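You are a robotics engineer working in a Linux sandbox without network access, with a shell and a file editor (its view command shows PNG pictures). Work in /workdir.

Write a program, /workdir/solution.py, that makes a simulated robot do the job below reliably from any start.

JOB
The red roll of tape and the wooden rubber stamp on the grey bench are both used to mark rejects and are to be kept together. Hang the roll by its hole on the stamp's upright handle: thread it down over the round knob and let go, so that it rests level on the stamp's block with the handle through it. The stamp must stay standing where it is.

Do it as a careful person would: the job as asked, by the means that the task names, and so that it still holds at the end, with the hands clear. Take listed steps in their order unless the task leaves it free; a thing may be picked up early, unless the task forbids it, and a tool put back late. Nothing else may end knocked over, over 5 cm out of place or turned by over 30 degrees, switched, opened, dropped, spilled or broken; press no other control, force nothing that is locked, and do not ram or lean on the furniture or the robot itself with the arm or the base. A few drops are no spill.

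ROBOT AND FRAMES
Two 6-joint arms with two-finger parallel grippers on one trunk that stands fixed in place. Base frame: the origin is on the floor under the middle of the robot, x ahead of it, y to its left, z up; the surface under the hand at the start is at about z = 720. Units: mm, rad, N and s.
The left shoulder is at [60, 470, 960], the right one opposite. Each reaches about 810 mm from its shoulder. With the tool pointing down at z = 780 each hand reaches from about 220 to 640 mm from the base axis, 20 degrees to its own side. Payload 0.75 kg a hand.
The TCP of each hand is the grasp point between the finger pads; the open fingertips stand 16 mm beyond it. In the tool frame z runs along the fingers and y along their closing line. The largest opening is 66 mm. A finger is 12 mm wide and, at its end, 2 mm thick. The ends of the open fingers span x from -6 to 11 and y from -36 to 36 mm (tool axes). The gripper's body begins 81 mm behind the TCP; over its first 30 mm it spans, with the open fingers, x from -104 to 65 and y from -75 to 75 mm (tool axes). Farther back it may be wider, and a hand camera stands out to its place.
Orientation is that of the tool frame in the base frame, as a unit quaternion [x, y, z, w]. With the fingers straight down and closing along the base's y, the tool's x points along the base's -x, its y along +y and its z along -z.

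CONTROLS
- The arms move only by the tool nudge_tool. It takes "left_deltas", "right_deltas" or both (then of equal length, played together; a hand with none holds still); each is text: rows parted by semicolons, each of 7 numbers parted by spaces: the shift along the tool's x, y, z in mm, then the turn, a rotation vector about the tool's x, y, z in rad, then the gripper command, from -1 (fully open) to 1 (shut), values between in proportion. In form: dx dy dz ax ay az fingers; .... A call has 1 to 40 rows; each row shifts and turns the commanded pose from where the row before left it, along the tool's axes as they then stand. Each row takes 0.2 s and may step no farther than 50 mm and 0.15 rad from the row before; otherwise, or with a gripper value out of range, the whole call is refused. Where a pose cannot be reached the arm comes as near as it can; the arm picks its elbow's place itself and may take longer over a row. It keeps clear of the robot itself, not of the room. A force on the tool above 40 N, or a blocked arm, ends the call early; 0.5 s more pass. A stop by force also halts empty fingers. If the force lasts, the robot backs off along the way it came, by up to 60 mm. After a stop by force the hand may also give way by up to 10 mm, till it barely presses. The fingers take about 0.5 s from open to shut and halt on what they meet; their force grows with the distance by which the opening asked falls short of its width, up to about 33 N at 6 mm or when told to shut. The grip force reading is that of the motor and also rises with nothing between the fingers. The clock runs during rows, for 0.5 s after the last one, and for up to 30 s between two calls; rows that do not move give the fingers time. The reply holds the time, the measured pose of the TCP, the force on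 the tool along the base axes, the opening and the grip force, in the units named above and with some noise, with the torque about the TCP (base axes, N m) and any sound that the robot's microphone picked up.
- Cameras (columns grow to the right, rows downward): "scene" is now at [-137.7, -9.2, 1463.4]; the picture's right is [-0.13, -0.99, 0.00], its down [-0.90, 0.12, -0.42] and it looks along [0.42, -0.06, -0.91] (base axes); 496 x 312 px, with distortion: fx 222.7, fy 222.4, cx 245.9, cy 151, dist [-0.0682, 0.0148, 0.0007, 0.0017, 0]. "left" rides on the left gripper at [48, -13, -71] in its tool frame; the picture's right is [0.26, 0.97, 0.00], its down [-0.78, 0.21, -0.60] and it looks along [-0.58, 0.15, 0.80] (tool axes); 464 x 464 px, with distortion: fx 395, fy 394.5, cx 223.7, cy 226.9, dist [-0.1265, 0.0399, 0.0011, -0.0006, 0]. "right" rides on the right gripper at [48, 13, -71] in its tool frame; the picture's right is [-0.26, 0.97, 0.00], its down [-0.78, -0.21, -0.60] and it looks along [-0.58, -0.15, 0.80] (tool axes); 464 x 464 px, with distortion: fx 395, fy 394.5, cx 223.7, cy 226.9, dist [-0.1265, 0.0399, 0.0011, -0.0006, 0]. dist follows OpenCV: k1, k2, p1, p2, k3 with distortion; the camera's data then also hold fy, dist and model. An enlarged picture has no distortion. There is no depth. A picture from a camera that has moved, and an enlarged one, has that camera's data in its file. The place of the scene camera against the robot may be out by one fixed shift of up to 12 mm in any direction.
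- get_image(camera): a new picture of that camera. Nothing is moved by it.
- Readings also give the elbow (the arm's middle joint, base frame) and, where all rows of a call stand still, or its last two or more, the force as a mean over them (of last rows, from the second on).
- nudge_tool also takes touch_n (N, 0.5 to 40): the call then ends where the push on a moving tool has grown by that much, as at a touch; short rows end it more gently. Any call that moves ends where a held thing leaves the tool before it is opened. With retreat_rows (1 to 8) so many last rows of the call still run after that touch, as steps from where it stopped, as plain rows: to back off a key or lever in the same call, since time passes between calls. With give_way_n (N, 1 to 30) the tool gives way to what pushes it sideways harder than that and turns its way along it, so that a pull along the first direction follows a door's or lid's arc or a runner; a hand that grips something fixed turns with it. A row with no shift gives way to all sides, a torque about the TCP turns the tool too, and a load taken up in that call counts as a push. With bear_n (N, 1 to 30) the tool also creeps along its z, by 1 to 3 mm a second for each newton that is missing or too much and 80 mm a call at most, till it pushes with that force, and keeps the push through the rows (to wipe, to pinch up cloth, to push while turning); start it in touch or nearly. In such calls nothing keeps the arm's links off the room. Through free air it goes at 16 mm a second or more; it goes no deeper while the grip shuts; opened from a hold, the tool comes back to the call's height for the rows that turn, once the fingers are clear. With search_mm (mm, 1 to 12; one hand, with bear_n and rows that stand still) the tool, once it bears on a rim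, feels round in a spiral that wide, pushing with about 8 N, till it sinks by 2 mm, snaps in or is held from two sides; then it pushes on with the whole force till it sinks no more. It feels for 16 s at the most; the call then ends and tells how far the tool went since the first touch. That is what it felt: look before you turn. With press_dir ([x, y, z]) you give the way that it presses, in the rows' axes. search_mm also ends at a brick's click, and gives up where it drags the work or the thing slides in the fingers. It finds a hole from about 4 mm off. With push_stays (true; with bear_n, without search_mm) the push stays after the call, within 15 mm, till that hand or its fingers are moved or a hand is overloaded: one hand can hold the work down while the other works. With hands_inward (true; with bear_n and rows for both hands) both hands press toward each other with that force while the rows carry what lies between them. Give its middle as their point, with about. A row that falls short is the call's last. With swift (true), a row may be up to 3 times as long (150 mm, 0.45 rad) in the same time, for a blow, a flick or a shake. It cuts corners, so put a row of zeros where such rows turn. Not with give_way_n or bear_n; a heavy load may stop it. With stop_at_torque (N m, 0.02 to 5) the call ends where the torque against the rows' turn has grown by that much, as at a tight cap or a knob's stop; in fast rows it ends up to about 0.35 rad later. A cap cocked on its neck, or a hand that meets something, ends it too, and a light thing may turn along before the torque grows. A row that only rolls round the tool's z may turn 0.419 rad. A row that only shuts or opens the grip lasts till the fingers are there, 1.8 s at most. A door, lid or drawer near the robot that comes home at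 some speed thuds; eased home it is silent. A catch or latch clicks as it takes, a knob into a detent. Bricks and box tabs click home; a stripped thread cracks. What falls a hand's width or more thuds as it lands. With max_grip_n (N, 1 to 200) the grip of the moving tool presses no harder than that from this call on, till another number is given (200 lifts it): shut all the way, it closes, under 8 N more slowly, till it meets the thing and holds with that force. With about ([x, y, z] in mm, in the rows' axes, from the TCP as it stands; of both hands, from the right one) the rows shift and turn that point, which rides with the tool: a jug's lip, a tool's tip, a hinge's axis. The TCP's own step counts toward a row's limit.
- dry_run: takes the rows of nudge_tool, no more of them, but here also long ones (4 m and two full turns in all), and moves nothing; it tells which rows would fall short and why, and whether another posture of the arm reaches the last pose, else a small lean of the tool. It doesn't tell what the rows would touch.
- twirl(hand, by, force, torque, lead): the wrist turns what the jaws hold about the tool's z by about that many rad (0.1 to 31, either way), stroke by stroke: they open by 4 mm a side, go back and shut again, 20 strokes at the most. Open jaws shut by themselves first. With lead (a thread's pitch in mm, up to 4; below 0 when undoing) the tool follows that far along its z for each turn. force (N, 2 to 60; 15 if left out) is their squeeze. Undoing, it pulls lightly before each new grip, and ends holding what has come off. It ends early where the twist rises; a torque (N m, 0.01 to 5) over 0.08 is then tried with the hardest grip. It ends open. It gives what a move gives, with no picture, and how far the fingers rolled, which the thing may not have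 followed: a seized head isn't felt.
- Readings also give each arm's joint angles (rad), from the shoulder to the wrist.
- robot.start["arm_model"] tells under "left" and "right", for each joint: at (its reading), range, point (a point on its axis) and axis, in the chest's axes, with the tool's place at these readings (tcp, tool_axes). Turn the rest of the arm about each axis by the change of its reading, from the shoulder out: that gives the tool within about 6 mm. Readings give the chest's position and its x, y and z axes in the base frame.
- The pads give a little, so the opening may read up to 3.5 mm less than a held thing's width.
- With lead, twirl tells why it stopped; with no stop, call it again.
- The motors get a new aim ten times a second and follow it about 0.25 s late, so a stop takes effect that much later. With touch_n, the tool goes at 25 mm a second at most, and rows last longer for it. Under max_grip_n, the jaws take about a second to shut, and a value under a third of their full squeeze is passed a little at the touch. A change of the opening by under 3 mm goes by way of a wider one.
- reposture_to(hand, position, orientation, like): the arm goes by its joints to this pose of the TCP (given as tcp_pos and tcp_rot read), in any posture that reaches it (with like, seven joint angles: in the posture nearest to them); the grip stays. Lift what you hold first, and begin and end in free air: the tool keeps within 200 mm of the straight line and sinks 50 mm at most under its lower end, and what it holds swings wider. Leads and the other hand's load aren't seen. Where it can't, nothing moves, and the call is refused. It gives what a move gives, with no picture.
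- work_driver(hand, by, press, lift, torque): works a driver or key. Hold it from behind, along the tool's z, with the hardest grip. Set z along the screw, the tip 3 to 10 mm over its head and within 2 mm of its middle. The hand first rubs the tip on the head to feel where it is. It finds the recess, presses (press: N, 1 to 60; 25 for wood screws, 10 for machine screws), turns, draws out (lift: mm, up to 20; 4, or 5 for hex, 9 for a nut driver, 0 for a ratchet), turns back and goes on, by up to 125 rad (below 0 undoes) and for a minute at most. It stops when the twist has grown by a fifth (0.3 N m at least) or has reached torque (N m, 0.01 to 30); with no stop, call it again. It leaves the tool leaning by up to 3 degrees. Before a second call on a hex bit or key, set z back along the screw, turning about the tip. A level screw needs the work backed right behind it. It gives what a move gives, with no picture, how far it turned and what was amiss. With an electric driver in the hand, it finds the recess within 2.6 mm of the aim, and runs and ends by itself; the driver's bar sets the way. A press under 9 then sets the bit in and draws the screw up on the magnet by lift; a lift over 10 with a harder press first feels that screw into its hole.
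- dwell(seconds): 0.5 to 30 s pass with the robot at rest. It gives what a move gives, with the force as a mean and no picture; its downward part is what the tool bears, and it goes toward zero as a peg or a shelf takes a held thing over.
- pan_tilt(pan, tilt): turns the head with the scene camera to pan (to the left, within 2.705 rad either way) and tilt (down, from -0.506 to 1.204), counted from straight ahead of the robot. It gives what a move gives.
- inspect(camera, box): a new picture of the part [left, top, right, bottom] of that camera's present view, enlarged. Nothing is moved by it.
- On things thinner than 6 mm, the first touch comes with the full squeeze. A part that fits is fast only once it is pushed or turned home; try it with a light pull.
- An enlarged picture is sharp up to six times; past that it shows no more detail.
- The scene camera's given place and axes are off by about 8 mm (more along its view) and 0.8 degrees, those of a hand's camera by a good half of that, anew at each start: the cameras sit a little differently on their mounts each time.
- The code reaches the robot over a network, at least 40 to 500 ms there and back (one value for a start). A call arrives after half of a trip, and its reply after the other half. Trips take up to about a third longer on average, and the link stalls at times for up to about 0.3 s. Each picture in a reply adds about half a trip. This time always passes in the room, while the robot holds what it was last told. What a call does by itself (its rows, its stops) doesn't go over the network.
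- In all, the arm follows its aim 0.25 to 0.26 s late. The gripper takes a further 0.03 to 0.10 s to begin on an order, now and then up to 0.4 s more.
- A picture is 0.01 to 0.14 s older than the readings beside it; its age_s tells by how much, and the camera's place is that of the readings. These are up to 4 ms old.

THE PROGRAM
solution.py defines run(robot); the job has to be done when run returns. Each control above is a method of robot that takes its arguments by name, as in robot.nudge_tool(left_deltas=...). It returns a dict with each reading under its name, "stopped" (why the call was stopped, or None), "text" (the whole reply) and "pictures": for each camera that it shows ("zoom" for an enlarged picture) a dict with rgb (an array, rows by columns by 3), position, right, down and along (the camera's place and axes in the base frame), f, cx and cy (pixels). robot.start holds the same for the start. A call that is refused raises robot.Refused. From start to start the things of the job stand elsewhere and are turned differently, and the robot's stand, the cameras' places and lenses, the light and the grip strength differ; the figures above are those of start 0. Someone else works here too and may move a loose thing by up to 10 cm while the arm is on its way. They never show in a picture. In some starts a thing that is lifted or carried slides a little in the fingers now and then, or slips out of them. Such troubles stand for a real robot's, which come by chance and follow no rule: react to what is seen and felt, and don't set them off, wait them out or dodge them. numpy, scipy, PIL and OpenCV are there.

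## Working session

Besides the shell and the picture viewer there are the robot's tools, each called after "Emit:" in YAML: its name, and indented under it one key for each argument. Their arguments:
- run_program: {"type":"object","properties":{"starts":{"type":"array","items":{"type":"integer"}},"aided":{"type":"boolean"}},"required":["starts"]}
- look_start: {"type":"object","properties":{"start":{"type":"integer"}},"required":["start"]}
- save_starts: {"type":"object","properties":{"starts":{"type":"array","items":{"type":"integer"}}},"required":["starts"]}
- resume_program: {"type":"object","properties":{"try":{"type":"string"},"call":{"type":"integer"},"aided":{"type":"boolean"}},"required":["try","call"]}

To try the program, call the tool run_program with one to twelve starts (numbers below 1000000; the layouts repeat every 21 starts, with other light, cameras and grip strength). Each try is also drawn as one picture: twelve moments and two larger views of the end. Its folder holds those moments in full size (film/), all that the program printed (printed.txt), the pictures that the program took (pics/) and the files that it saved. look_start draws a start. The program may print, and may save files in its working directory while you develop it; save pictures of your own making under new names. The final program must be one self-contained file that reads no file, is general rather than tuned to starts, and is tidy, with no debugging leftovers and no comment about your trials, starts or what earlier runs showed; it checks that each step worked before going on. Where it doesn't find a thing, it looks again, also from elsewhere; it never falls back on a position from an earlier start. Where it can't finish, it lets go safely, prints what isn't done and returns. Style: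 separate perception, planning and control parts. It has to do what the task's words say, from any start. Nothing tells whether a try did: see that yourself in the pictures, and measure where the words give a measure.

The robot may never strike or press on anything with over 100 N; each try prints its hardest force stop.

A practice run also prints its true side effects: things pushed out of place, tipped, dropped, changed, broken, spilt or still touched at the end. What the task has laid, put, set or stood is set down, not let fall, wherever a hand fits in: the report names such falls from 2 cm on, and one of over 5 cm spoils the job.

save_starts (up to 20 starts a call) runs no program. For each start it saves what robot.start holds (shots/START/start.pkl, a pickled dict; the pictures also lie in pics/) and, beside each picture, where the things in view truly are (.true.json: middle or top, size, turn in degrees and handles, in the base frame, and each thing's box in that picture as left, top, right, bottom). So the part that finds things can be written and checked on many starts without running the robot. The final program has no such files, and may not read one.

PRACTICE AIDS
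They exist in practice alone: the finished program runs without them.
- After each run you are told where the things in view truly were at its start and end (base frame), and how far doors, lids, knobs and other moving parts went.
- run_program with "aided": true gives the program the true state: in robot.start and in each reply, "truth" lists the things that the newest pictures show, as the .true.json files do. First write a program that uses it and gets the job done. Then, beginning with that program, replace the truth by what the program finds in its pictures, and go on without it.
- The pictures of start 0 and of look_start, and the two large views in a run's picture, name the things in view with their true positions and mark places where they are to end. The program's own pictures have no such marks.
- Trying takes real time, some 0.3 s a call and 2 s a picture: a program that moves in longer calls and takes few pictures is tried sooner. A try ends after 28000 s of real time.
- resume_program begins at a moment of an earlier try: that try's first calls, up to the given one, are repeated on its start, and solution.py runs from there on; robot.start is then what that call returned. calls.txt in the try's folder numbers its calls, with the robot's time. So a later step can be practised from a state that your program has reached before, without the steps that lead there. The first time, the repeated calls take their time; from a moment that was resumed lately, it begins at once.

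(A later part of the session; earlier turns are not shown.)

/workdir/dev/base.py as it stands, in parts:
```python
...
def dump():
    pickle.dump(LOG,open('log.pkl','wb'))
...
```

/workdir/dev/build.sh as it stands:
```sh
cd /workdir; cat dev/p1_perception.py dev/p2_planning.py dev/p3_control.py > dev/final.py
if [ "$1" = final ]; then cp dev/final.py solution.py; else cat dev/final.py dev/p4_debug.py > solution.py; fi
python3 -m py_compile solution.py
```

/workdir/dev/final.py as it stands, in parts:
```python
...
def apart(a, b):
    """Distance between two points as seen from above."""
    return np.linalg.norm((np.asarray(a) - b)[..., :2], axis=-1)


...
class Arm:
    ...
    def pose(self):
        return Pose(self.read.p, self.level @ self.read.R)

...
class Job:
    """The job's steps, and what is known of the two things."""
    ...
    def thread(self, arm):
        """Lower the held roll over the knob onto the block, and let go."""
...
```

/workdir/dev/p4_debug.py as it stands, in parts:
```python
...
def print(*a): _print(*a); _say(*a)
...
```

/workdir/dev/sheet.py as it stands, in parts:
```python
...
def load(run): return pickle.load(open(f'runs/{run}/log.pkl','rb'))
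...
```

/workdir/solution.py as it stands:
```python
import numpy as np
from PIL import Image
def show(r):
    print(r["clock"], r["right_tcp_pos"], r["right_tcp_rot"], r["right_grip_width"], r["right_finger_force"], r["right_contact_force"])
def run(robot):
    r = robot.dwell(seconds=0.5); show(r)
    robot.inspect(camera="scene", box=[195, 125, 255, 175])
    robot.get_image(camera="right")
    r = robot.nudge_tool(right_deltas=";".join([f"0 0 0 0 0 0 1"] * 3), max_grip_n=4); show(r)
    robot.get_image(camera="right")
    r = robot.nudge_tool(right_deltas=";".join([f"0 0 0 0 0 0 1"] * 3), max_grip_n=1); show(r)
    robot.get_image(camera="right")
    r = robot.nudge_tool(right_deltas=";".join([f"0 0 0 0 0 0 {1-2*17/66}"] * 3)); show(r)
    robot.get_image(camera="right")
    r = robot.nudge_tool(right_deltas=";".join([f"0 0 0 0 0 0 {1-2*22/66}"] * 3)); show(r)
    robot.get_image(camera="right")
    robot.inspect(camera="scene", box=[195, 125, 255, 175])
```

Emit:
resume_program:
  try: "022_start110"
  call: 47

```text
start 110: the program ran to its end; ended at 74 s after 12 calls; force stops 0; side effects: none; picture: runs/029_start110/film.png
truly, at the start (base frame, mm): roll of marking tape middle [237.0, -131.0, 729.0], turned 17.0 degrees; rubber stamp middle [307.0, 89.0, 759.0], turned -119.0 degrees; circuit board middle [509.0, -170.0, 729.0], turned -86.0 degrees; test button middle [492.0, -340.0, 772.0], slid to -0.0 (shut 0.0, open 4.0); lid middle [609.0, 210.0, 930.0], turned -70.0 degrees; flash button middle [492.0, -390.0, 772.0], slid to -0.0 (shut 0.0, open 4.0); hex key middle [584.0, -210.0, 722.0], turned -85.0 degrees; battery pack middle [549.0, -50.0, 731.0], turned -80.0 degrees; small white cup middle [509.0, 50.0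, 759.0], turned -90.0 degrees; water bottle middle [609.0, 210.0, 826.0], turned -70.0 degrees; tester lid middle [628.0, -420.0, 800.0], turned to -0.0 degrees (shut 0.0, open 100.0); sprung pin bed middle [630.0, -420.0, 768.0], slid to -0.0 (shut 0.0, open 1.0); aluminium plate middle [499.0, 320.0, 721.0], turned -96.0 degrees; tester lid clamp middle [571.0, -518.0, 817.0], turned to 90.0 degrees (shut 0.0, open 90.0); battery pack middle [679.0, 15.0, 731.0], turned -95.0 degrees
truly, at the end (base frame, mm): roll of marking tape middle [310.0, 93.0, 746.0], turned -25.0 degrees; rubber stamp middle [307.0, 95.0, 759.0], turned -122.0 degrees; small white cup middle [509.0, 50.0, 759.0], turned -90.0 degrees; circuit board middle [509.0, -170.0, 729.0], turned -86.0 degrees; aluminium plate middle [499.0, 320.0, 721.0], turned -96.0 degrees; inspect button middle [550.0, 470.0, 787.0], slid to -0.0 (shut 0.0, open 4.0); water bottle middle [609.0, 210.0, 826.0], turned -70.0 degrees; lid middle [609.0, 210.0, 930.0], turned -70.0 degrees; engrave button middle [550.0, 550.0, 787.0], slid to -0.0 (shut 0.0, open 4.0); battery pack middle [679.0, 15.0, 731.0], turned -95.0 degrees; reset button middle [630.0, 445.0, 787.0], slid to -0.0 (shut 0.0, open 4.0); aluminium plate middle [599.0, 340.0, 721.0], turned -82.0 degrees; main switch middle [550.0, 650.0, 791.0], turned to 0.0 degrees (shut 0.0, open 90.0); circuit board middle [749.0, 100.0, 729.0], turned 3.0 degrees; kitchen scale tare button middle [733.0, 235.0, 739.0], slid to -0.0 (shut 0.0, open 2.0)
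truly, parts that move: test button slides from 0 (shut) to 4 (open) mm: -0 at the start, -0 to -0 on the way, -0 at the end; flash button slides from 0 (shut) to 4 (open) mm: -0 at the start, -0 to -0 on the way, -0 at the end; tester lid turns from 0 (shut) to 100 (open) degrees: -0 at the start, -0 to -0 on the way, -0 at the end; sprung pin bed slides from 0 (shut) to 1 (open) mm: -0 at the start, -0 to -0 on the way, -0 at the end; tester lid clamp turns from 0 (shut) to 90 (open) degrees: 90 at the start, 90 to 90 on the way, 90 at the end; inspect button slides from 0 (shut) to 4 (open) mm: -0 at the start, -0 to -0 on the way, -0 at the end; engrave button slides from 0 (shut) to 4 (open) mm: -0 at the start, -0 to -0 on the way, -0 at the end; reset button slides from 0 (shut) to 4 (open) mm: -0 at the start, -0 to -0 on the way, -0 at the end
66.8 [323.0, 55.7, 756.0] [-0.151, 0.976, 0.155, -0.039] 12.1 26.4 [-6.2, -8.8, 5.4]
68.1 [323.1, 55.7, 755.9] [-0.151, 0.976, 0.155, -0.039] 12.8 5.6 [-5.5, -7.4, 5.2]
69.9 [323.2, 55.8, 755.8] [-0.15, 0.976, 0.156, -0.039] 13.2 2.4 [-3.8, -6.8, 4.3]
71.8 [323.1, 55.6, 754.2] [-0.148, 0.976, 0.157, -0.038] 17.7 0.6 [6.2, 10.3, 0.8]
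73.9 [323.4, 55.2, 753.3] [-0.146, 0.976, 0.157, -0.038] 25.1 0.6 [-3.0, -5.5, -0.5]
```

```bash
cd /workdir; ls runs/029_start110/pics | grep png; python3 - <<'E'
from PIL import Image, ImageDraw
import glob
fs=sorted(glob.glob('runs/029_start110/pics/*.png'))[-9:]
fs=[f for f in fs if 'scene' not in f]
W=464
im=Image.new('RGB',(W*4,W*2))
for i,f in enumerate(fs[-8:]):
    p=Image.open(f).convert('RGB'); p.thumbnail((W,W))
    ImageDraw.Draw(p).text((5,5),f[-14:],fill=(255,255,0))
    im.paste(p,((i%4)*W,(i//4)*W))
im.save('pics/s110b.png')
E
```

```text
060_right.png
062_zoom.png
063_right.png
065_right.png
067_right.png
070_right.png
072_right.png
073_zoom.png
```

View /workdir/pics/s110b.png

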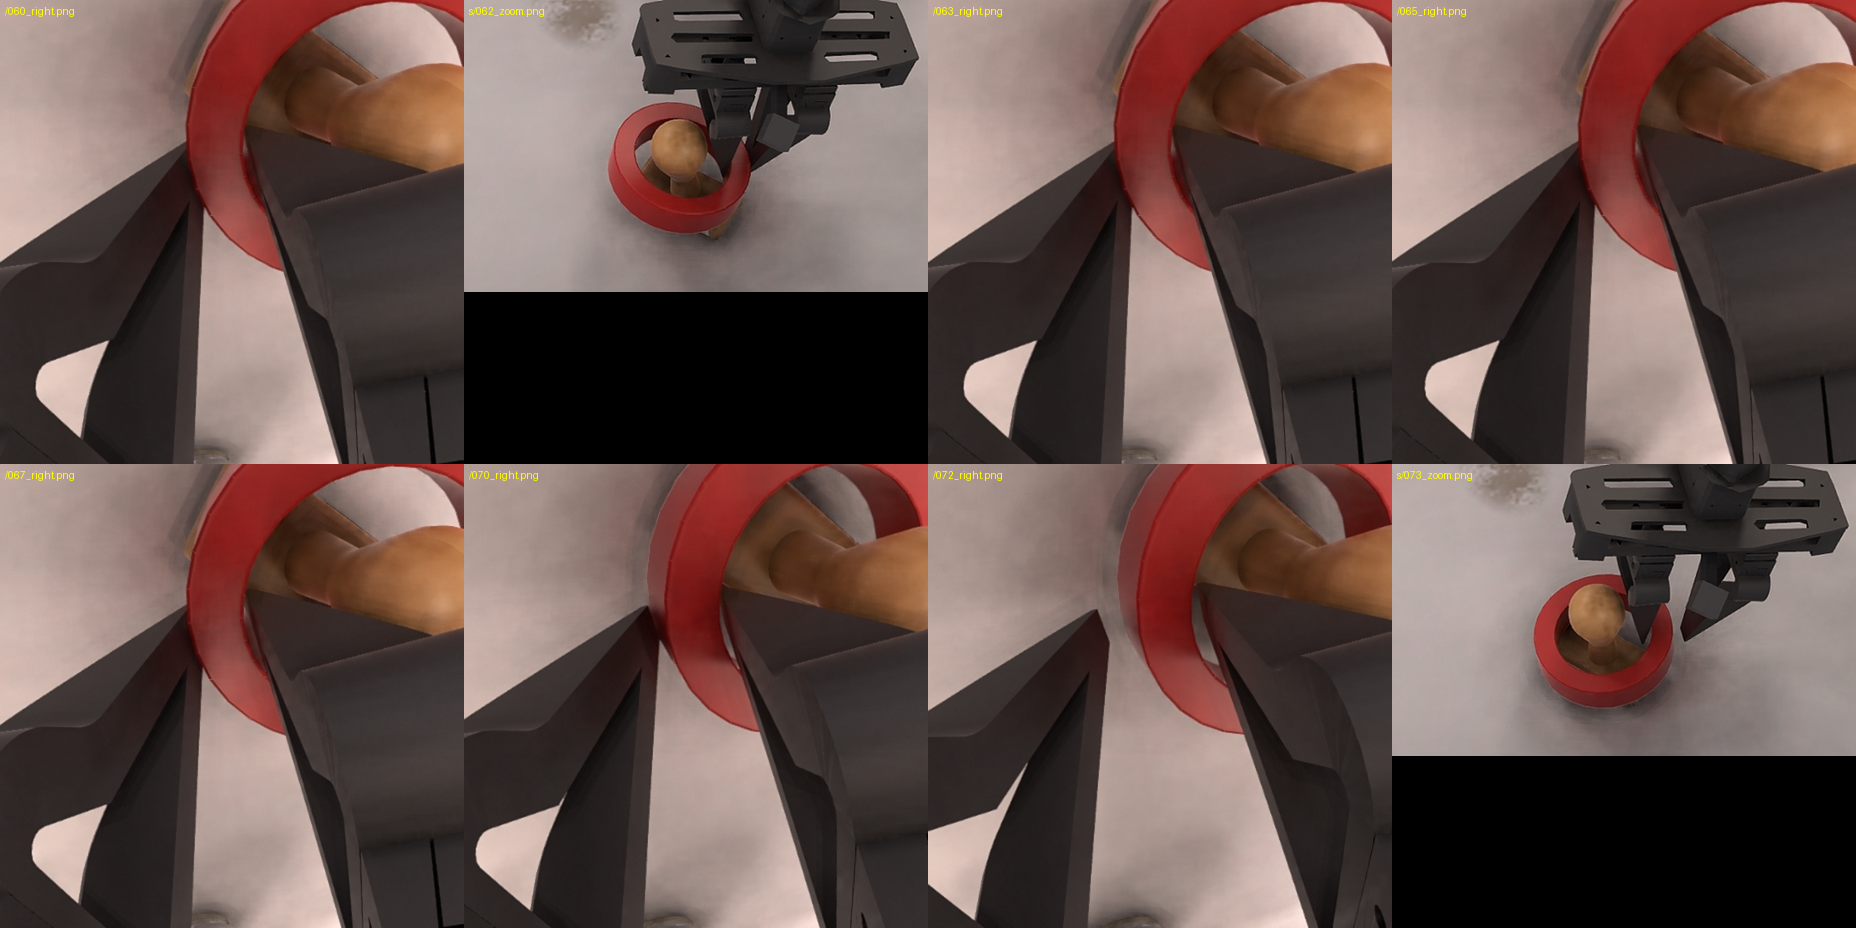

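```bash
cd /workdir; cat dev/p4_debug.py; cat dev/replay.py; cat dev/brief.py
```

```text
# ---- development only ----
import pickle as _pk, traceback as _tb
np.set_printoptions(precision=1, suppress=True, linewidth=200)
_LOG=[]; _T={}; _N=[0,0]
class _Spy:
    def __init__(s,r): s._r=r; s.start=r.start; s.Refused=r.Refused; _LOG.append(('start',{},r.start)); _note(r.start)
    def __getattr__(s,n):
        f=getattr(s._r,n)
        def g(**k):
            r=f(**k); _LOG.append((n,k,r)); _note(r); _N[0]+=1; _N[1]=r.get('clock',_N[1]); return r
        return g
def _note(r):
    for x in r.get('truth') or []:
        if x['name'].startswith(('roll','rubber')):
            k=x['name'][:2]; _T[k]=x
def _truth():
    if len(_T)<2: return ''
    a,b=_T['ro'],_T['ru']; R=turn(np.radians(b['yaw'])*UP)
    return f"T rel{R.T@(np.array(a['centre'])-b['centre']+[0,0,22])} tilt {a['tilt']} st{b['centre']} {b['tilt']}"
_F=open('dbg.txt','w'); _print=print
def _say(*a): _print(f'[{_N[0]} {_N[1]:.0f}s]',*a,file=_F,flush=True)
def print(*a): _print(*a); _say(*a)
ROLL.name='roll'; STAMP.name='stamp'
_run=run; _track=track; _find=find; _st=still_there; _sf=sight_fingers; _cg=Job.check_grip; _mv=Arm.move; _hl=hangs_level; _cmp=compare
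_last=[None]
def compare(*a):
    _last[0]=_cmp(*a); return _last[0]
def _s(s): return 'None' if s is None else f'{s.pose.p} ax{np.degrees(s.pose.axis[:2])} m{s.match:.2f} o{s.overlap:.2f} s{s.shown:.2f} sd{s.spread[:3].max():.1f}/{np.degrees(s.spread[3:5].max()):.1f}'
def track(shape,*a):
    _last[0]=None; s=_track(shape,*a); _say('track',shape.name,_s(s),'' if s else _s(_last[0])); return s
def find(shape,*a):
    s=_find(shape,*a); _say('find',shape.name,_s(s)); return s
def sight_fingers(v,t,o):
    s=_sf(v,t,o); _say('fingers',s and t.inverse().apply(s.p)); return s
def hangs_level(r,s):
    _say('RESULT',s.inverse().apply(r.p),np.degrees(angle_between(r.axis,s.axis)).round(1),_truth()); return _hl(r,s)
def still_there(*a):
    r=_st(*a); _say('still',r,round(_last[0].overlap,2)); return r
def _tvec():
    return np.array(_T['ro']['centre'])-_T['ru']['centre']+[0,0,22] if len(_T)==2 else np.full(3,np.nan)
def _c(self,*a,**k):
    v=_cg(self,*a,**k); h=self.holder; r=h.pose@h.grip; rel=''
    if self.stamp and apart(r.p,self.stamp.p)<90:
        o=unit(r.R[:,1]*[1,1,0]); M=np.array([np.cross(o,UP),o,UP]); e=M@(r.p-self.stamp.p)
        rel=f"REL {e} err {e-M@_tvec()} lean {np.degrees(angle_between(r.axis,UP)):.1f} st {_T.get('ru',{}).get('centre')} {_T.get('ru',{}).get('tilt')}"
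    _say('   grip',h.grip.p,np.degrees(h.grip.axis[:2]),'w',h.opening,'Troll',_T.get('ro',{}).get('centre'),_T.get('ro',{}).get('tilt'),rel); return v
def _m(self,pose,*a,**k):
    n=_N[0]; _mv(self,pose,*a,**k); _say('move',self.side,pose.p,'err',self.pose.p-pose.p,'b',(self.bias*1e3).round().astype(int),'T',[(x['centre'],x['tilt']) for x in _T.values()] if pose.p[2]<815 else '')
Job.check_grip=_c; Arm.move=_m
def run(robot):
    try: _run(_Spy(robot))
    except Exception: print(_tb.format_exc())
    finally: _pk.dump(_LOG,open('log.pkl','wb'))
import sys,pickle,os
run=sys.argv[1]; L=pickle.load(open(f'/workdir/runs/{run}/log.pkl','rb')); src=open('/workdir/solution.py').read()
os.makedirs('/tmp/rp/'+run,exist_ok=True); os.chdir('/tmp/rp/'+run)
class End(BaseException): pass
class Fake:
    class Refused(Exception): pass
    start=L[0][2]; i=0
    def __getattr__(s,n):
        def g(**k):
            Fake.i+=1
            if Fake.i>=len(L) or L[Fake.i][0]!=n: print('diverged at',Fake.i,n); raise End
            return L[Fake.i][2]
        return g
G={'__name__':'sol'}; import types; m=types.ModuleType('sol'); sys.modules['sol']=m
exec(compile(src,'solution.py','exec'),m.__dict__)
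try: m.run(Fake())
except End: pass
print(open('dbg.txt').read())
import sys,glob,re
for pat in sys.argv[1:]:
  for d in sorted(glob.glob(f'runs/{pat}*'),key=lambda s:int(s.split('start')[1])):
    L=open(d+'/dbg.txt').read().splitlines(); print('==',d)
    rel=[l for l in L if 'REL' in l]
    for i,l in enumerate(L):
        if 'Setback' in l or 'Not done' in l or 'RESULT' in l or 'Error' in l: print('  ',l[:150])
    if rel:
        print('   n',len(rel),'last',re.search(r'REL.*lean \S+',rel[-1]).group(0),'grip',re.search(r'grip (.*) Troll',rel[-1]).group(1))
        print('   path',' '.join(re.search(r'REL (\[.*?\])',l).group(1).replace('  ',' ') for l in rel))
```

```bash
cd /workdir; sh dev/build.sh; cmp dev/final.py dev/solution_run022.py && echo "sources match run 022"; ls -d runs/0{19,20,21}_* | tr '\n' ' '
```

```text
sources match run 022
runs/019_start28 runs/019_start29 runs/019_start30 runs/019_start31 runs/019_start32 runs/019_start33 runs/020_start29 runs/020_start34 runs/021_start35 runs/021_start36 runs/021_start37 runs/021_start38 runs/021_start39 runs/021_start40 runs/021_start41 runs/021_start42 runs/021_start43 runs/021_start44 runs/021_start45 runs/021_start46 
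```

Emit:
run_program:
  starts: [110,116]
  aided: true

```text
start 110: the program ran to its end; ended at 85 s after 57 calls; force stops 0; side effects: none; picture: runs/030_start110/film.png
truly, at the start (base frame, mm): roll of marking tape middle [237.0, -131.0, 729.0], turned 17.0 degrees; rubber stamp middle [307.0, 89.0, 759.0], turned -119.0 degrees; circuit board middle [509.0, -170.0, 729.0], turned -86.0 degrees; test button middle [492.0, -340.0, 772.0], slid to -0.0 (shut 0.0, open 4.0); lid middle [609.0, 210.0, 930.0], turned -70.0 degrees; flash button middle [492.0, -390.0, 772.0], slid to -0.0 (shut 0.0, open 4.0); hex key middle [584.0, -210.0, 722.0], turned -85.0 degrees; battery pack middle [549.0, -50.0, 731.0], turned -80.0 degrees; small white cup middle [509.0, 50.0, 759.0], turned -90.0 degrees; water bottle middle [609.0, 210.0, 826.0], turned -70.0 degrees; tester lid middle [628.0, -420.0, 800.0], turned to -0.0 degrees (shut 0.0, open 100.0); sprung pin bed middle [630.0, -420.0, 768.0], slid to -0.0 (shut 0.0, open 1.0); aluminium plate middle [499.0, 320.0, 721.0], turned -96.0 degrees; tester lid clamp middle [571.0, -518.0, 817.0], turned to 90.0 degrees (shut 0.0, open 90.0); battery pack middle [679.0, 15.0, 731.0], turned -95.0 degrees
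truly, at the end (base frame, mm): roll of marking tape middle [309.0, 91.0, 746.0], turned -21.0 degrees; rubber stamp middle [307.0, 89.0, 759.0], turned -119.0 degrees; flash button middle [492.0, -390.0, 772.0], slid to -0.0 (shut 0.0, open 4.0); test button middle [492.0, -340.0, 772.0], slid to -0.0 (shut 0.0, open 4.0); inspect button middle [550.0, 470.0, 787.0], slid to -0.0 (shut 0.0, open 4.0); aluminium plate middle [499.0, 320.0, 721.0], turned -96.0 degrees; tester lid clamp middle [571.0, -518.0, 817.0], turned to 90.0 degrees (shut 0.0, open 90.0); lid middle [609.0, 210.0, 930.0], turned -70.0 degrees; engrave button middle [550.0, 550.0, 787.0], slid to -0.0 (shut 0.0, open 4.0); tester lid middle [628.0, -420.0, 800.0], turned to -0.0 degrees (shut 0.0, open 100.0); circuit board middle [509.0, -170.0, 729.0], turned -86.0 degrees; reset button middle [630.0, 445.0, 787.0], slid to -0.0 (shut 0.0, open 4.0); sprung pin bed middle [630.0, -420.0, 768.0], slid to -0.0 (shut 0.0, open 1.0); water bottle middle [609.0, 210.0, 826.0], turned -70.0 degrees; aluminium plate middle [599.0, 340.0, 721.0], turned -82.0 degrees; hex key middle [584.0, -210.0, 722.0], turned -85.0 degrees
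truly, parts that move: test button slides from 0 (shut) to 4 (open) mm: -0 at the start, -0 to -0 on the way, -0 at the end; flash button slides from 0 (shut) to 4 (open) mm: -0 at the start, -0 to -0 on the way, -0 at the end; tester lid turns from 0 (shut) to 100 (open) degrees: -0 at the start, -0 to -0 on the way, -0 at the end; sprung pin bed slides from 0 (shut) to 1 (open) mm: -0 at the start, -0 to -0 on the way, -0 at the end; tester lid clamp turns from 0 (shut) to 90 (open) degrees: 90 at the start, 90 to 90 on the way, 90 at the end; inspect button slides from 0 (shut) to 4 (open) mm: -0 at the start, -0 to -0 on the way, -0 at the end; engrave button slides from 0 (shut) to 4 (open) mm: -0 at the start, -0 to -0 on the way, -0 at the end; reset button slides from 0 (shut) to 4 (open) mm: -0 at the start, -0 to -0 on the way, -0 at the end
Done: the roll rests level on the stamp's block, with the handle through it.

start 116: the program ran to its end; ended at 191 s after 106 calls; force stops 0; side effects: none; picture: runs/030_start116/film.png
truly, at the start (base frame, mm): roll of marking tape middle [316.0, -133.0, 729.0], turned -179.0 degrees; rubber stamp middle [435.0, 118.0, 759.0], turned -178.0 degrees; lid middle [657.0, 160.0, 930.0], turned -70.0 degrees; aluminium plate middle [547.0, 270.0, 721.0], turned -96.0 degrees; water bottle middle [657.0, 160.0, 826.0], turned -70.0 degrees; small white cup middle [557.0, 0.0, 759.0], turned -90.0 degrees; circuit board middle [557.0, -220.0, 729.0], turned -86.0 degrees; battery pack middle [597.0, -100.0, 731.0], turned -80.0 degrees; inspect button middle [600.0, 420.0, 787.0], slid to -0.0 (shut 0.0, open 4.0); aluminium plate middle [647.0, 290.0, 721.0], turned -82.0 degrees; test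 button middle [542.0, -390.0, 772.0], slid to -0.0 (shut 0.0, open 4.0); hex key middle [632.0, -260.0, 722.0], turned -85.0 degrees; reset button middle [680.0, 395.0, 787.0], slid to -0.0 (shut 0.0, open 4.0); engrave button middle [600.0, 500.0, 787.0], slid to -0.0 (shut 0.0, open 4.0)
truly, at the end (base frame, mm): roll of marking tape middle [439.0, 119.0, 746.0], turned 126.0 degrees; rubber stamp middle [436.0, 117.0, 759.0], turned -178.0 degrees; test button middle [542.0, -390.0, 772.0], slid to -0.0 (shut 0.0, open 4.0); flash button middle [542.0, -440.0, 772.0], slid to -0.0 (shut 0.0, open 4.0); inspect button middle [600.0, 420.0, 787.0], slid to -0.0 (shut 0.0, open 4.0); aluminium plate middle [547.0, 270.0, 721.0], turned -96.0 degrees; circuit board middle [557.0, -220.0, 729.0], turned -86.0 degrees; lid middle [657.0, 160.0, 930.0], turned -70.0 degrees; tester lid clamp middle [621.0, -568.0, 817.0], turned to 90.0 degrees (shut 0.0, open 90.0); reset button middle [680.0, 395.0, 787.0], slid to -0.0 (shut 0.0, open 4.0); main switch middle [600.0, 600.0, 791.0], turned to 0.0 degrees (shut 0.0, open 90.0); tester lid middle [678.0, -470.0, 800.0], turned to -0.0 degrees (shut 0.0, open 100.0); hex key middle [632.0, -260.0, 722.0], turned -85.0 degrees; aluminium plate middle [647.0, 290.0, 721.0], turned -82.0 degrees; water bottle middle [657.0, 160.0, 826.0], turned -70.0 degrees; sprung pin bed middle [680.0, -470.0, 768.0], slid to -0.0 (shut 0.0, open 1.0)
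truly, parts that move: inspect button slides from 0 (shut) to 4 (open) mm: -0 at the start, -0 to -0 on the way, -0 at the end; test button slides from 0 (shut) to 4 (open) mm: -0 at the start, -0 to -0 on the way, -0 at the end; reset button slides from 0 (shut) to 4 (open) mm: -0 at the start, -0 to -0 on the way, -0 at the end; engrave button slides from 0 (shut) to 4 (open) mm: -0 at the start, -0 to -0 on the way, -0 at the end; main switch turns from 0 (shut) to 90 (open) degrees: 0 at the start, 0 to 0 on the way, 0 at the end; tester lid clamp turns from 0 (shut) to 90 (open) degrees: 90 at the start, 90 to 90 on the way, 90 at the end; tester lid turns from 0 (shut) to 100 (open) degrees: -0 at the start, -0 to -0 on the way, -0 at the end; sprung pin bed slides from 0 (shut) to 1 (open) mm: -0 at the start, -0 to -0 on the way, -0 at the end
Setback: the roll has moved.
Done: the roll rests level on the stamp's block, with the handle through it.
```

```bash
cd /workdir; python3 dev/brief.py 030; tail -32 runs/030_start110/dbg.txt | cut -c1-260; python3 dev/brief.py 021 | grep -E "==|last"
```

```text
== runs/030_start110
   [56 80s] RESULT [-5.7  1.2  5.7] 1.0 T rel[-2.7  0.8  9. ] tilt 0 st[307.0, 89.0, 759.0] 0
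   n 8 last REL [-0.5  3.3 24.4] err [1.8 3.7 4.4] lean 20.0 grip [ 3.2 33.3 13.6] [-0.6 -0.4] w 10.9
   path [ 0.7  2.5 103.8] [-1.5 2.9 92.4] [ 1.4 4.1 79.6] [-0.5 3.2 65.6] [-1.1 2.3 55.7] [ 0.8 4.7 41.3] [ 0.5 3.3 32.7] [-0.5 3.3 24.4]
== runs/030_start116
   [20 38s] Setback: the roll has moved.
   [105 187s] RESULT [2.9 1.2 6.5] 2.4 T rel[-3.1 -1.9  9. ] tilt 0 st[436.0, 117.0, 759.0] 0
   n 8 last REL [ 0.4  4.1 17.5] err [-1.5  1.   3.5] lean 20.0 grip [  2.7 -33.1  12.5] [0.6 0.1] w 11.2
   path [ 0.  3.9 106. ] [-2.2 4.6 91.1] [ 0.1 3.7 78.5] [ 0.1 3.1 63.4] [-1.1 2.3 51.5] [-1.  2.9 40.1] [ 0.8 3.8 28.6] [ 0.4 4.1 17.5]
[39 60s]    grip [ 3.2 33.3 13.6] [-0.6 -0.4] w 10.9 Troll [309.0, 90.0, 798.0] 19 REL [-0.5  3.2 65.6] err [1.7 3.6 4.6] lean 20.1 st [307.0, 89.0, 759.0] 0
[39 60s] still True 0.9
[40 62s] move right [322.3  53.5 788.6] err [1.  1.8 1.8] b [  2 -11   8   8  -6  -1] T [([310.0, 91.0, 788.0], 19), ([307.0, 89.0, 759.0], 0)]
[41 62s] track roll [309.4  88.5 788.9] ax[  5.4 -19.1] m0.91 o0.95 s0.34 sd0.0/0.0 
[41 62s] track roll [309.3  88.4 788.9] ax[  5.5 -19. ] m0.91 o0.94 s0.34 sd0.2/0.3 
[41 62s]    grip [ 3.2 33.3 13.6] [-0.6 -0.4] w 10.9 Troll [310.0, 91.0, 788.0] 19 REL [-1.1  2.3 55.7] err [2.4 3.3 4.7] lean 20.3 st [307.0, 89.0, 759.0] 0
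[41 62s] still True 0.92
[42 64s] move right [322.3  53.5 778.2] err [-0.3 -1.2 -1.7] b [  2 -13   5   9  -7  -7] T [([309.0, 89.0, 774.0], 18), ([307.0, 89.0, 759.0], 0)]
[43 64s] track roll [308.3  85.5 774.4] ax[  5.7 -18.6] m0.80 o0.93 s0.33 sd0.0/0.0 
[43 64s] track roll [308.2  85.5 774.4] ax[  5.9 -18.4] m0.81 o0.93 s0.33 sd0.2/0.4 
[43 64s]    grip [ 3.2 33.3 13.6] [-0.6 -0.4] w 10.9 Troll [309.0, 89.0, 774.0] 18 REL [ 0.8  4.7 41.3] err [2.7 4.2 4.3] lean 19.8 st [307.0, 89.0, 759.0] 0
[43 64s] still True 0.89
[44 65s] move right [322.3  53.5 767.9] err [ 0.   0.4 -0.1] b [  2 -14   7   7  -8  -3] T [([309.0, 90.0, 766.0], 18), ([307.0, 89.0, 759.0], 0)]
[45 65s] track roll [308.2  87.  765.9] ax[  5.8 -18.8] m0.77 o0.92 s0.31 sd0.0/0.0 
[45 65s] track roll [308.2  86.9 765.9] ax[  5.9 -18.7] m0.77 o0.92 s0.32 sd0.2/0.4 
[45 65s]    grip [ 3.2 33.3 13.6] [-0.6 -0.4] w 10.9 Troll [309.0, 90.0, 766.0] 18 REL [ 0.5  3.3 32.7] err [2.7 3.7 3.7] lean 20.0 st [307.0, 89.0, 759.0] 0
[45 65s] still True 0.92
[46 67s] move right [322.3  53.5 757.5] err [0.8 0.5 1.8] b [  2 -14   7   9 -13  -5] T [([309.0, 90.0, 757.0], 18), ([307.0, 89.0, 759.0], 0)]
[47 67s] track roll [309.1  87.3 757.6] ax[  5.6 -18.8] m0.70 o0.93 s0.32 sd0.0/0.0 
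[47 67s] track roll [309.2  87.4 757.6] ax[  5.  -19.2] m0.73 o0.92 s0.32 sd0.2/0.4 
[47 67s]    grip [ 3.2 33.3 13.6] [-0.6 -0.4] w 10.9 Troll [309.0, 90.0, 757.0] 18 REL [-0.5  3.3 24.4] err [1.8 3.7 4.4] lean 20.0 st [307.0, 89.0, 759.0] 0
[47 67s] still True 0.92
[50 72s] move right [323.4  51.8 771.2] err [-1.3  1.1 -1.4] b [ -1 -13  -1   5   1   0] T [([309.0, 91.0, 746.0], 0), ([307.0, 89.0, 759.0], 0)]
[51 74s] move right [324.2  48.9 789. ] err [-0.7 -2.  -2.1] b [  1 -15  -5  -1  -3  -1] T [([309.0, 91.0, 746.0], 0), ([307.0, 89.0, 759.0], 0)]
[52 76s] move right [325.6  44.  818.5] err [0.4 1.5 0.4] b [ -1 -18   4   7  -6  -2] T 
[53 78s] move right [326.   45.5 860. ] err [ 0.1 -0.4  0.7] b [ -1 -13  -5   1   2   2] T 
[55 80s] move right [279.5  55.8 850. ] err [ 1.4 -0.2  0.7] b [  0 -13  -1   6  -1   2] T 
[56 80s] track roll [309.8  93.1 746. ] ax[-0.2 -1.4] m0.94 o0.95 s0.81 sd0.3/0.5 
[56 80s] track stamp [305.9  88.8 740.3] ax[ 0.3 -0.6] m1.00 o0.97 s0.74 sd1.1/1.5 
[56 80s] RESULT [-5.7  1.2  5.7] 1.0 T rel[-2.7  0.8  9. ] tilt 0 st[307.0, 89.0, 759.0] 0
[56 80s] Done: the roll rests level on the stamp's block, with the handle through it.
[57 84s] move right [ 329.7 -376.1  990. ] err [0.9 2.8 3.1] b [  6  -4   1 -15   7   8] T 
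== runs/021_start35
   n 8 last REL [ 0.6  3.8 16.7] err [ 0.1 -0.5  0.7] lean 20.1 grip [ 2.2 33.2 10.1] [-0.3  0.1] w 11.5
== runs/021_start36
   n 11 last REL [ 1.5  4.3 17.6] err [ 0.4  0.2 -0.4] lean 19.9 grip [  2.4 -33.2  10. ] [1.5 0.2] w 11.3
== runs/021_start37
   n 8 last REL [-0.5  3.1 15.8] err [-0.7  1.7  1.8] lean 20.0 grip [  3.1 -33.4  10.1] [ 0.9 -0. ] w 12.0
== runs/021_start38
   n 8 last REL [-0.   3.6 17.8] err [ 0.5 -0.  -0.2] lean 20.4 grip [  2.4 -33.4  13.8] [ 1.6 -0. ] w 12.1
== runs/021_start39
   n 8 last REL [-1.2  2.7 17.2] err [-1.2  1.7  2.2] lean 20.2 grip [  3.4 -33.9  10.9] [-0. -0.] w 12.2
== runs/021_start40
   n 8 last REL [-0.6  1.6 17.6] err [-1.5  1.3  1.6] lean 20.4 grip [ 3.3 33.5 10.1] [ 0.6 -0.1] w 11.9
== runs/021_start41
   n 8 last REL [ 0.8  3.2 20.9] err [1.2 1.9 4.9] lean 20.0 grip [ 3.6 33.4 13.6] [-1.8 -0.7] w 10.9
== runs/021_start42
   n 11 last REL [-0.5  3.6 16.5] err [-0.1  0.5  1.5] lean 20.0 grip [ 2.7 33.5 11.5] [-0.2 -0.4] w 11.2
== runs/021_start43
   n 11 last REL [-1.   3.6 21.9] err [0.1 1.9 0.9] lean 20.1 grip [ 2.7 33.5 12.3] [0.5 0.1] w 11.8
== runs/021_start44
   n 8 last REL [-1.   3.  15.1] err [-0.4 -0.1  1.1] lean 20.3 grip [  3.2 -33.3  10.4] [-3.2  0.6] w 11.3
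== runs/021_start45
   n 11 last REL [-0.7  3.9 16.5] err [-0.2  1.1  1.5] lean 20.0 grip [  3.1 -33.5  13.1] [1.2 0.1] w 10.9
== runs/021_start46
   n 8 last REL [ 1.   3.4 16.4] err [0.4 0.7 0.4] lean 19.9 grip [  3.3 -33.3  13.8] [-2.1  0.3] w 10.8
```

```bash
cd /workdir; cat > dev/collect.py <<'E'
"""Replay logs, and keep every view taken while threading, with the estimates and the truth."""
import sys,pickle,os,types,io,contextlib,glob
from multiprocessing import Pool
src=open('/workdir/dev/final.py').read()+open('/workdir/dev/p4_debug.py').read()
def one(d):
    run=os.path.basename(d); L=pickle.load(open(d+'/log.pkl','rb'))
    os.makedirs('/tmp/rp/'+run,exist_ok=True); os.chdir('/tmp/rp/'+run)
    class End(BaseException): pass
    class Fake:
        class Refused(Exception): pass
        start=L[0][2]; i=0
        def __getattr__(s,n):
            def g(**k):
                Fake.i+=1
                if Fake.i>=len(L) or L[Fake.i][0]!=n: raise End
                return L[Fake.i][2]
            return g
    m=types.ModuleType('sol'); sys.modules['sol']=m
    exec(compile(src,'solution.py','exec'),m.__dict__)
    out=[]; old=m.Job.check_grip
    def cg(self,arm):
        v=old(self,arm); r=arm.pose@arm.grip
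        if self.stamp and m.apart(r.p,self.stamp.p)<25 and len(m._T)==2:
            pic=L[Fake.i][2]['pictures'].get(arm.side)
            if pic: out.append(dict(i=Fake.i,pic=pic,cam=(v.camera.p,v.camera.R),tool=(arm.pose.p,arm.pose.R),opening=arm.opening,roll=(r.p,r.R),stamp=(self.stamp.p,self.stamp.R),T=dict(m._T),side=arm.side))
        return v
    m.Job.check_grip=cg
    m._pk=types.SimpleNamespace(dump=lambda *a:None)
    with contextlib.redirect_stdout(io.StringIO()):
        try: m.run(Fake())
        except End: pass
    return run,out,Fake.i,len(L)
if __name__=='__main__':
    ds=[d for p in sys.argv[1:] for d in sorted(glob.glob(f'/workdir/runs/{p}*')) if os.path.exists(d+'/log.pkl')]
    R=Pool(4).map(one,ds)
    for run,out,i,n in R: print(run,len(out),i,n)
    pickle.dump({r[0]:r[1] for r in R if r[1]},open('/tmp/thread.pkl','wb'))
E
nproc; time python3 dev/collect.py 017 018 019 020 021 030
```

```text
2
017_start10 0 20 42
017_start12 0 20 45
017_start8 0 6 42
018_start12 8 66 67
018_start21 0 9 69
018_start22 0 9 74
018_start23 14 64 65
018_start24 11 110 125
018_start25 0 112 198
018_start26 11 100 101
018_start27 11 58 59
019_start28 11 60 61
019_start29 0 12 207
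019_start30 0 66 133
019_start31 0 6 71
019_start32 8 103 104
019_start33 0 25 85
020_start29 0 68 103
020_start34 0 64 103
021_start35 8 52 53
021_start36 11 107 108
021_start37 8 87 88
021_start38 8 87 88
021_start39 8 52 53
021_start40 8 68 69
021_start41 8 56 57
021_start42 11 74 75
021_start43 11 80 81
021_start44 8 106 107
021_start45 11 93 94
021_start46 0 62 108
030_start110 8 57 58
030_start116 8 106 107
real	3m33.279s
user	6m30.511s
sys	0m13.429s
```

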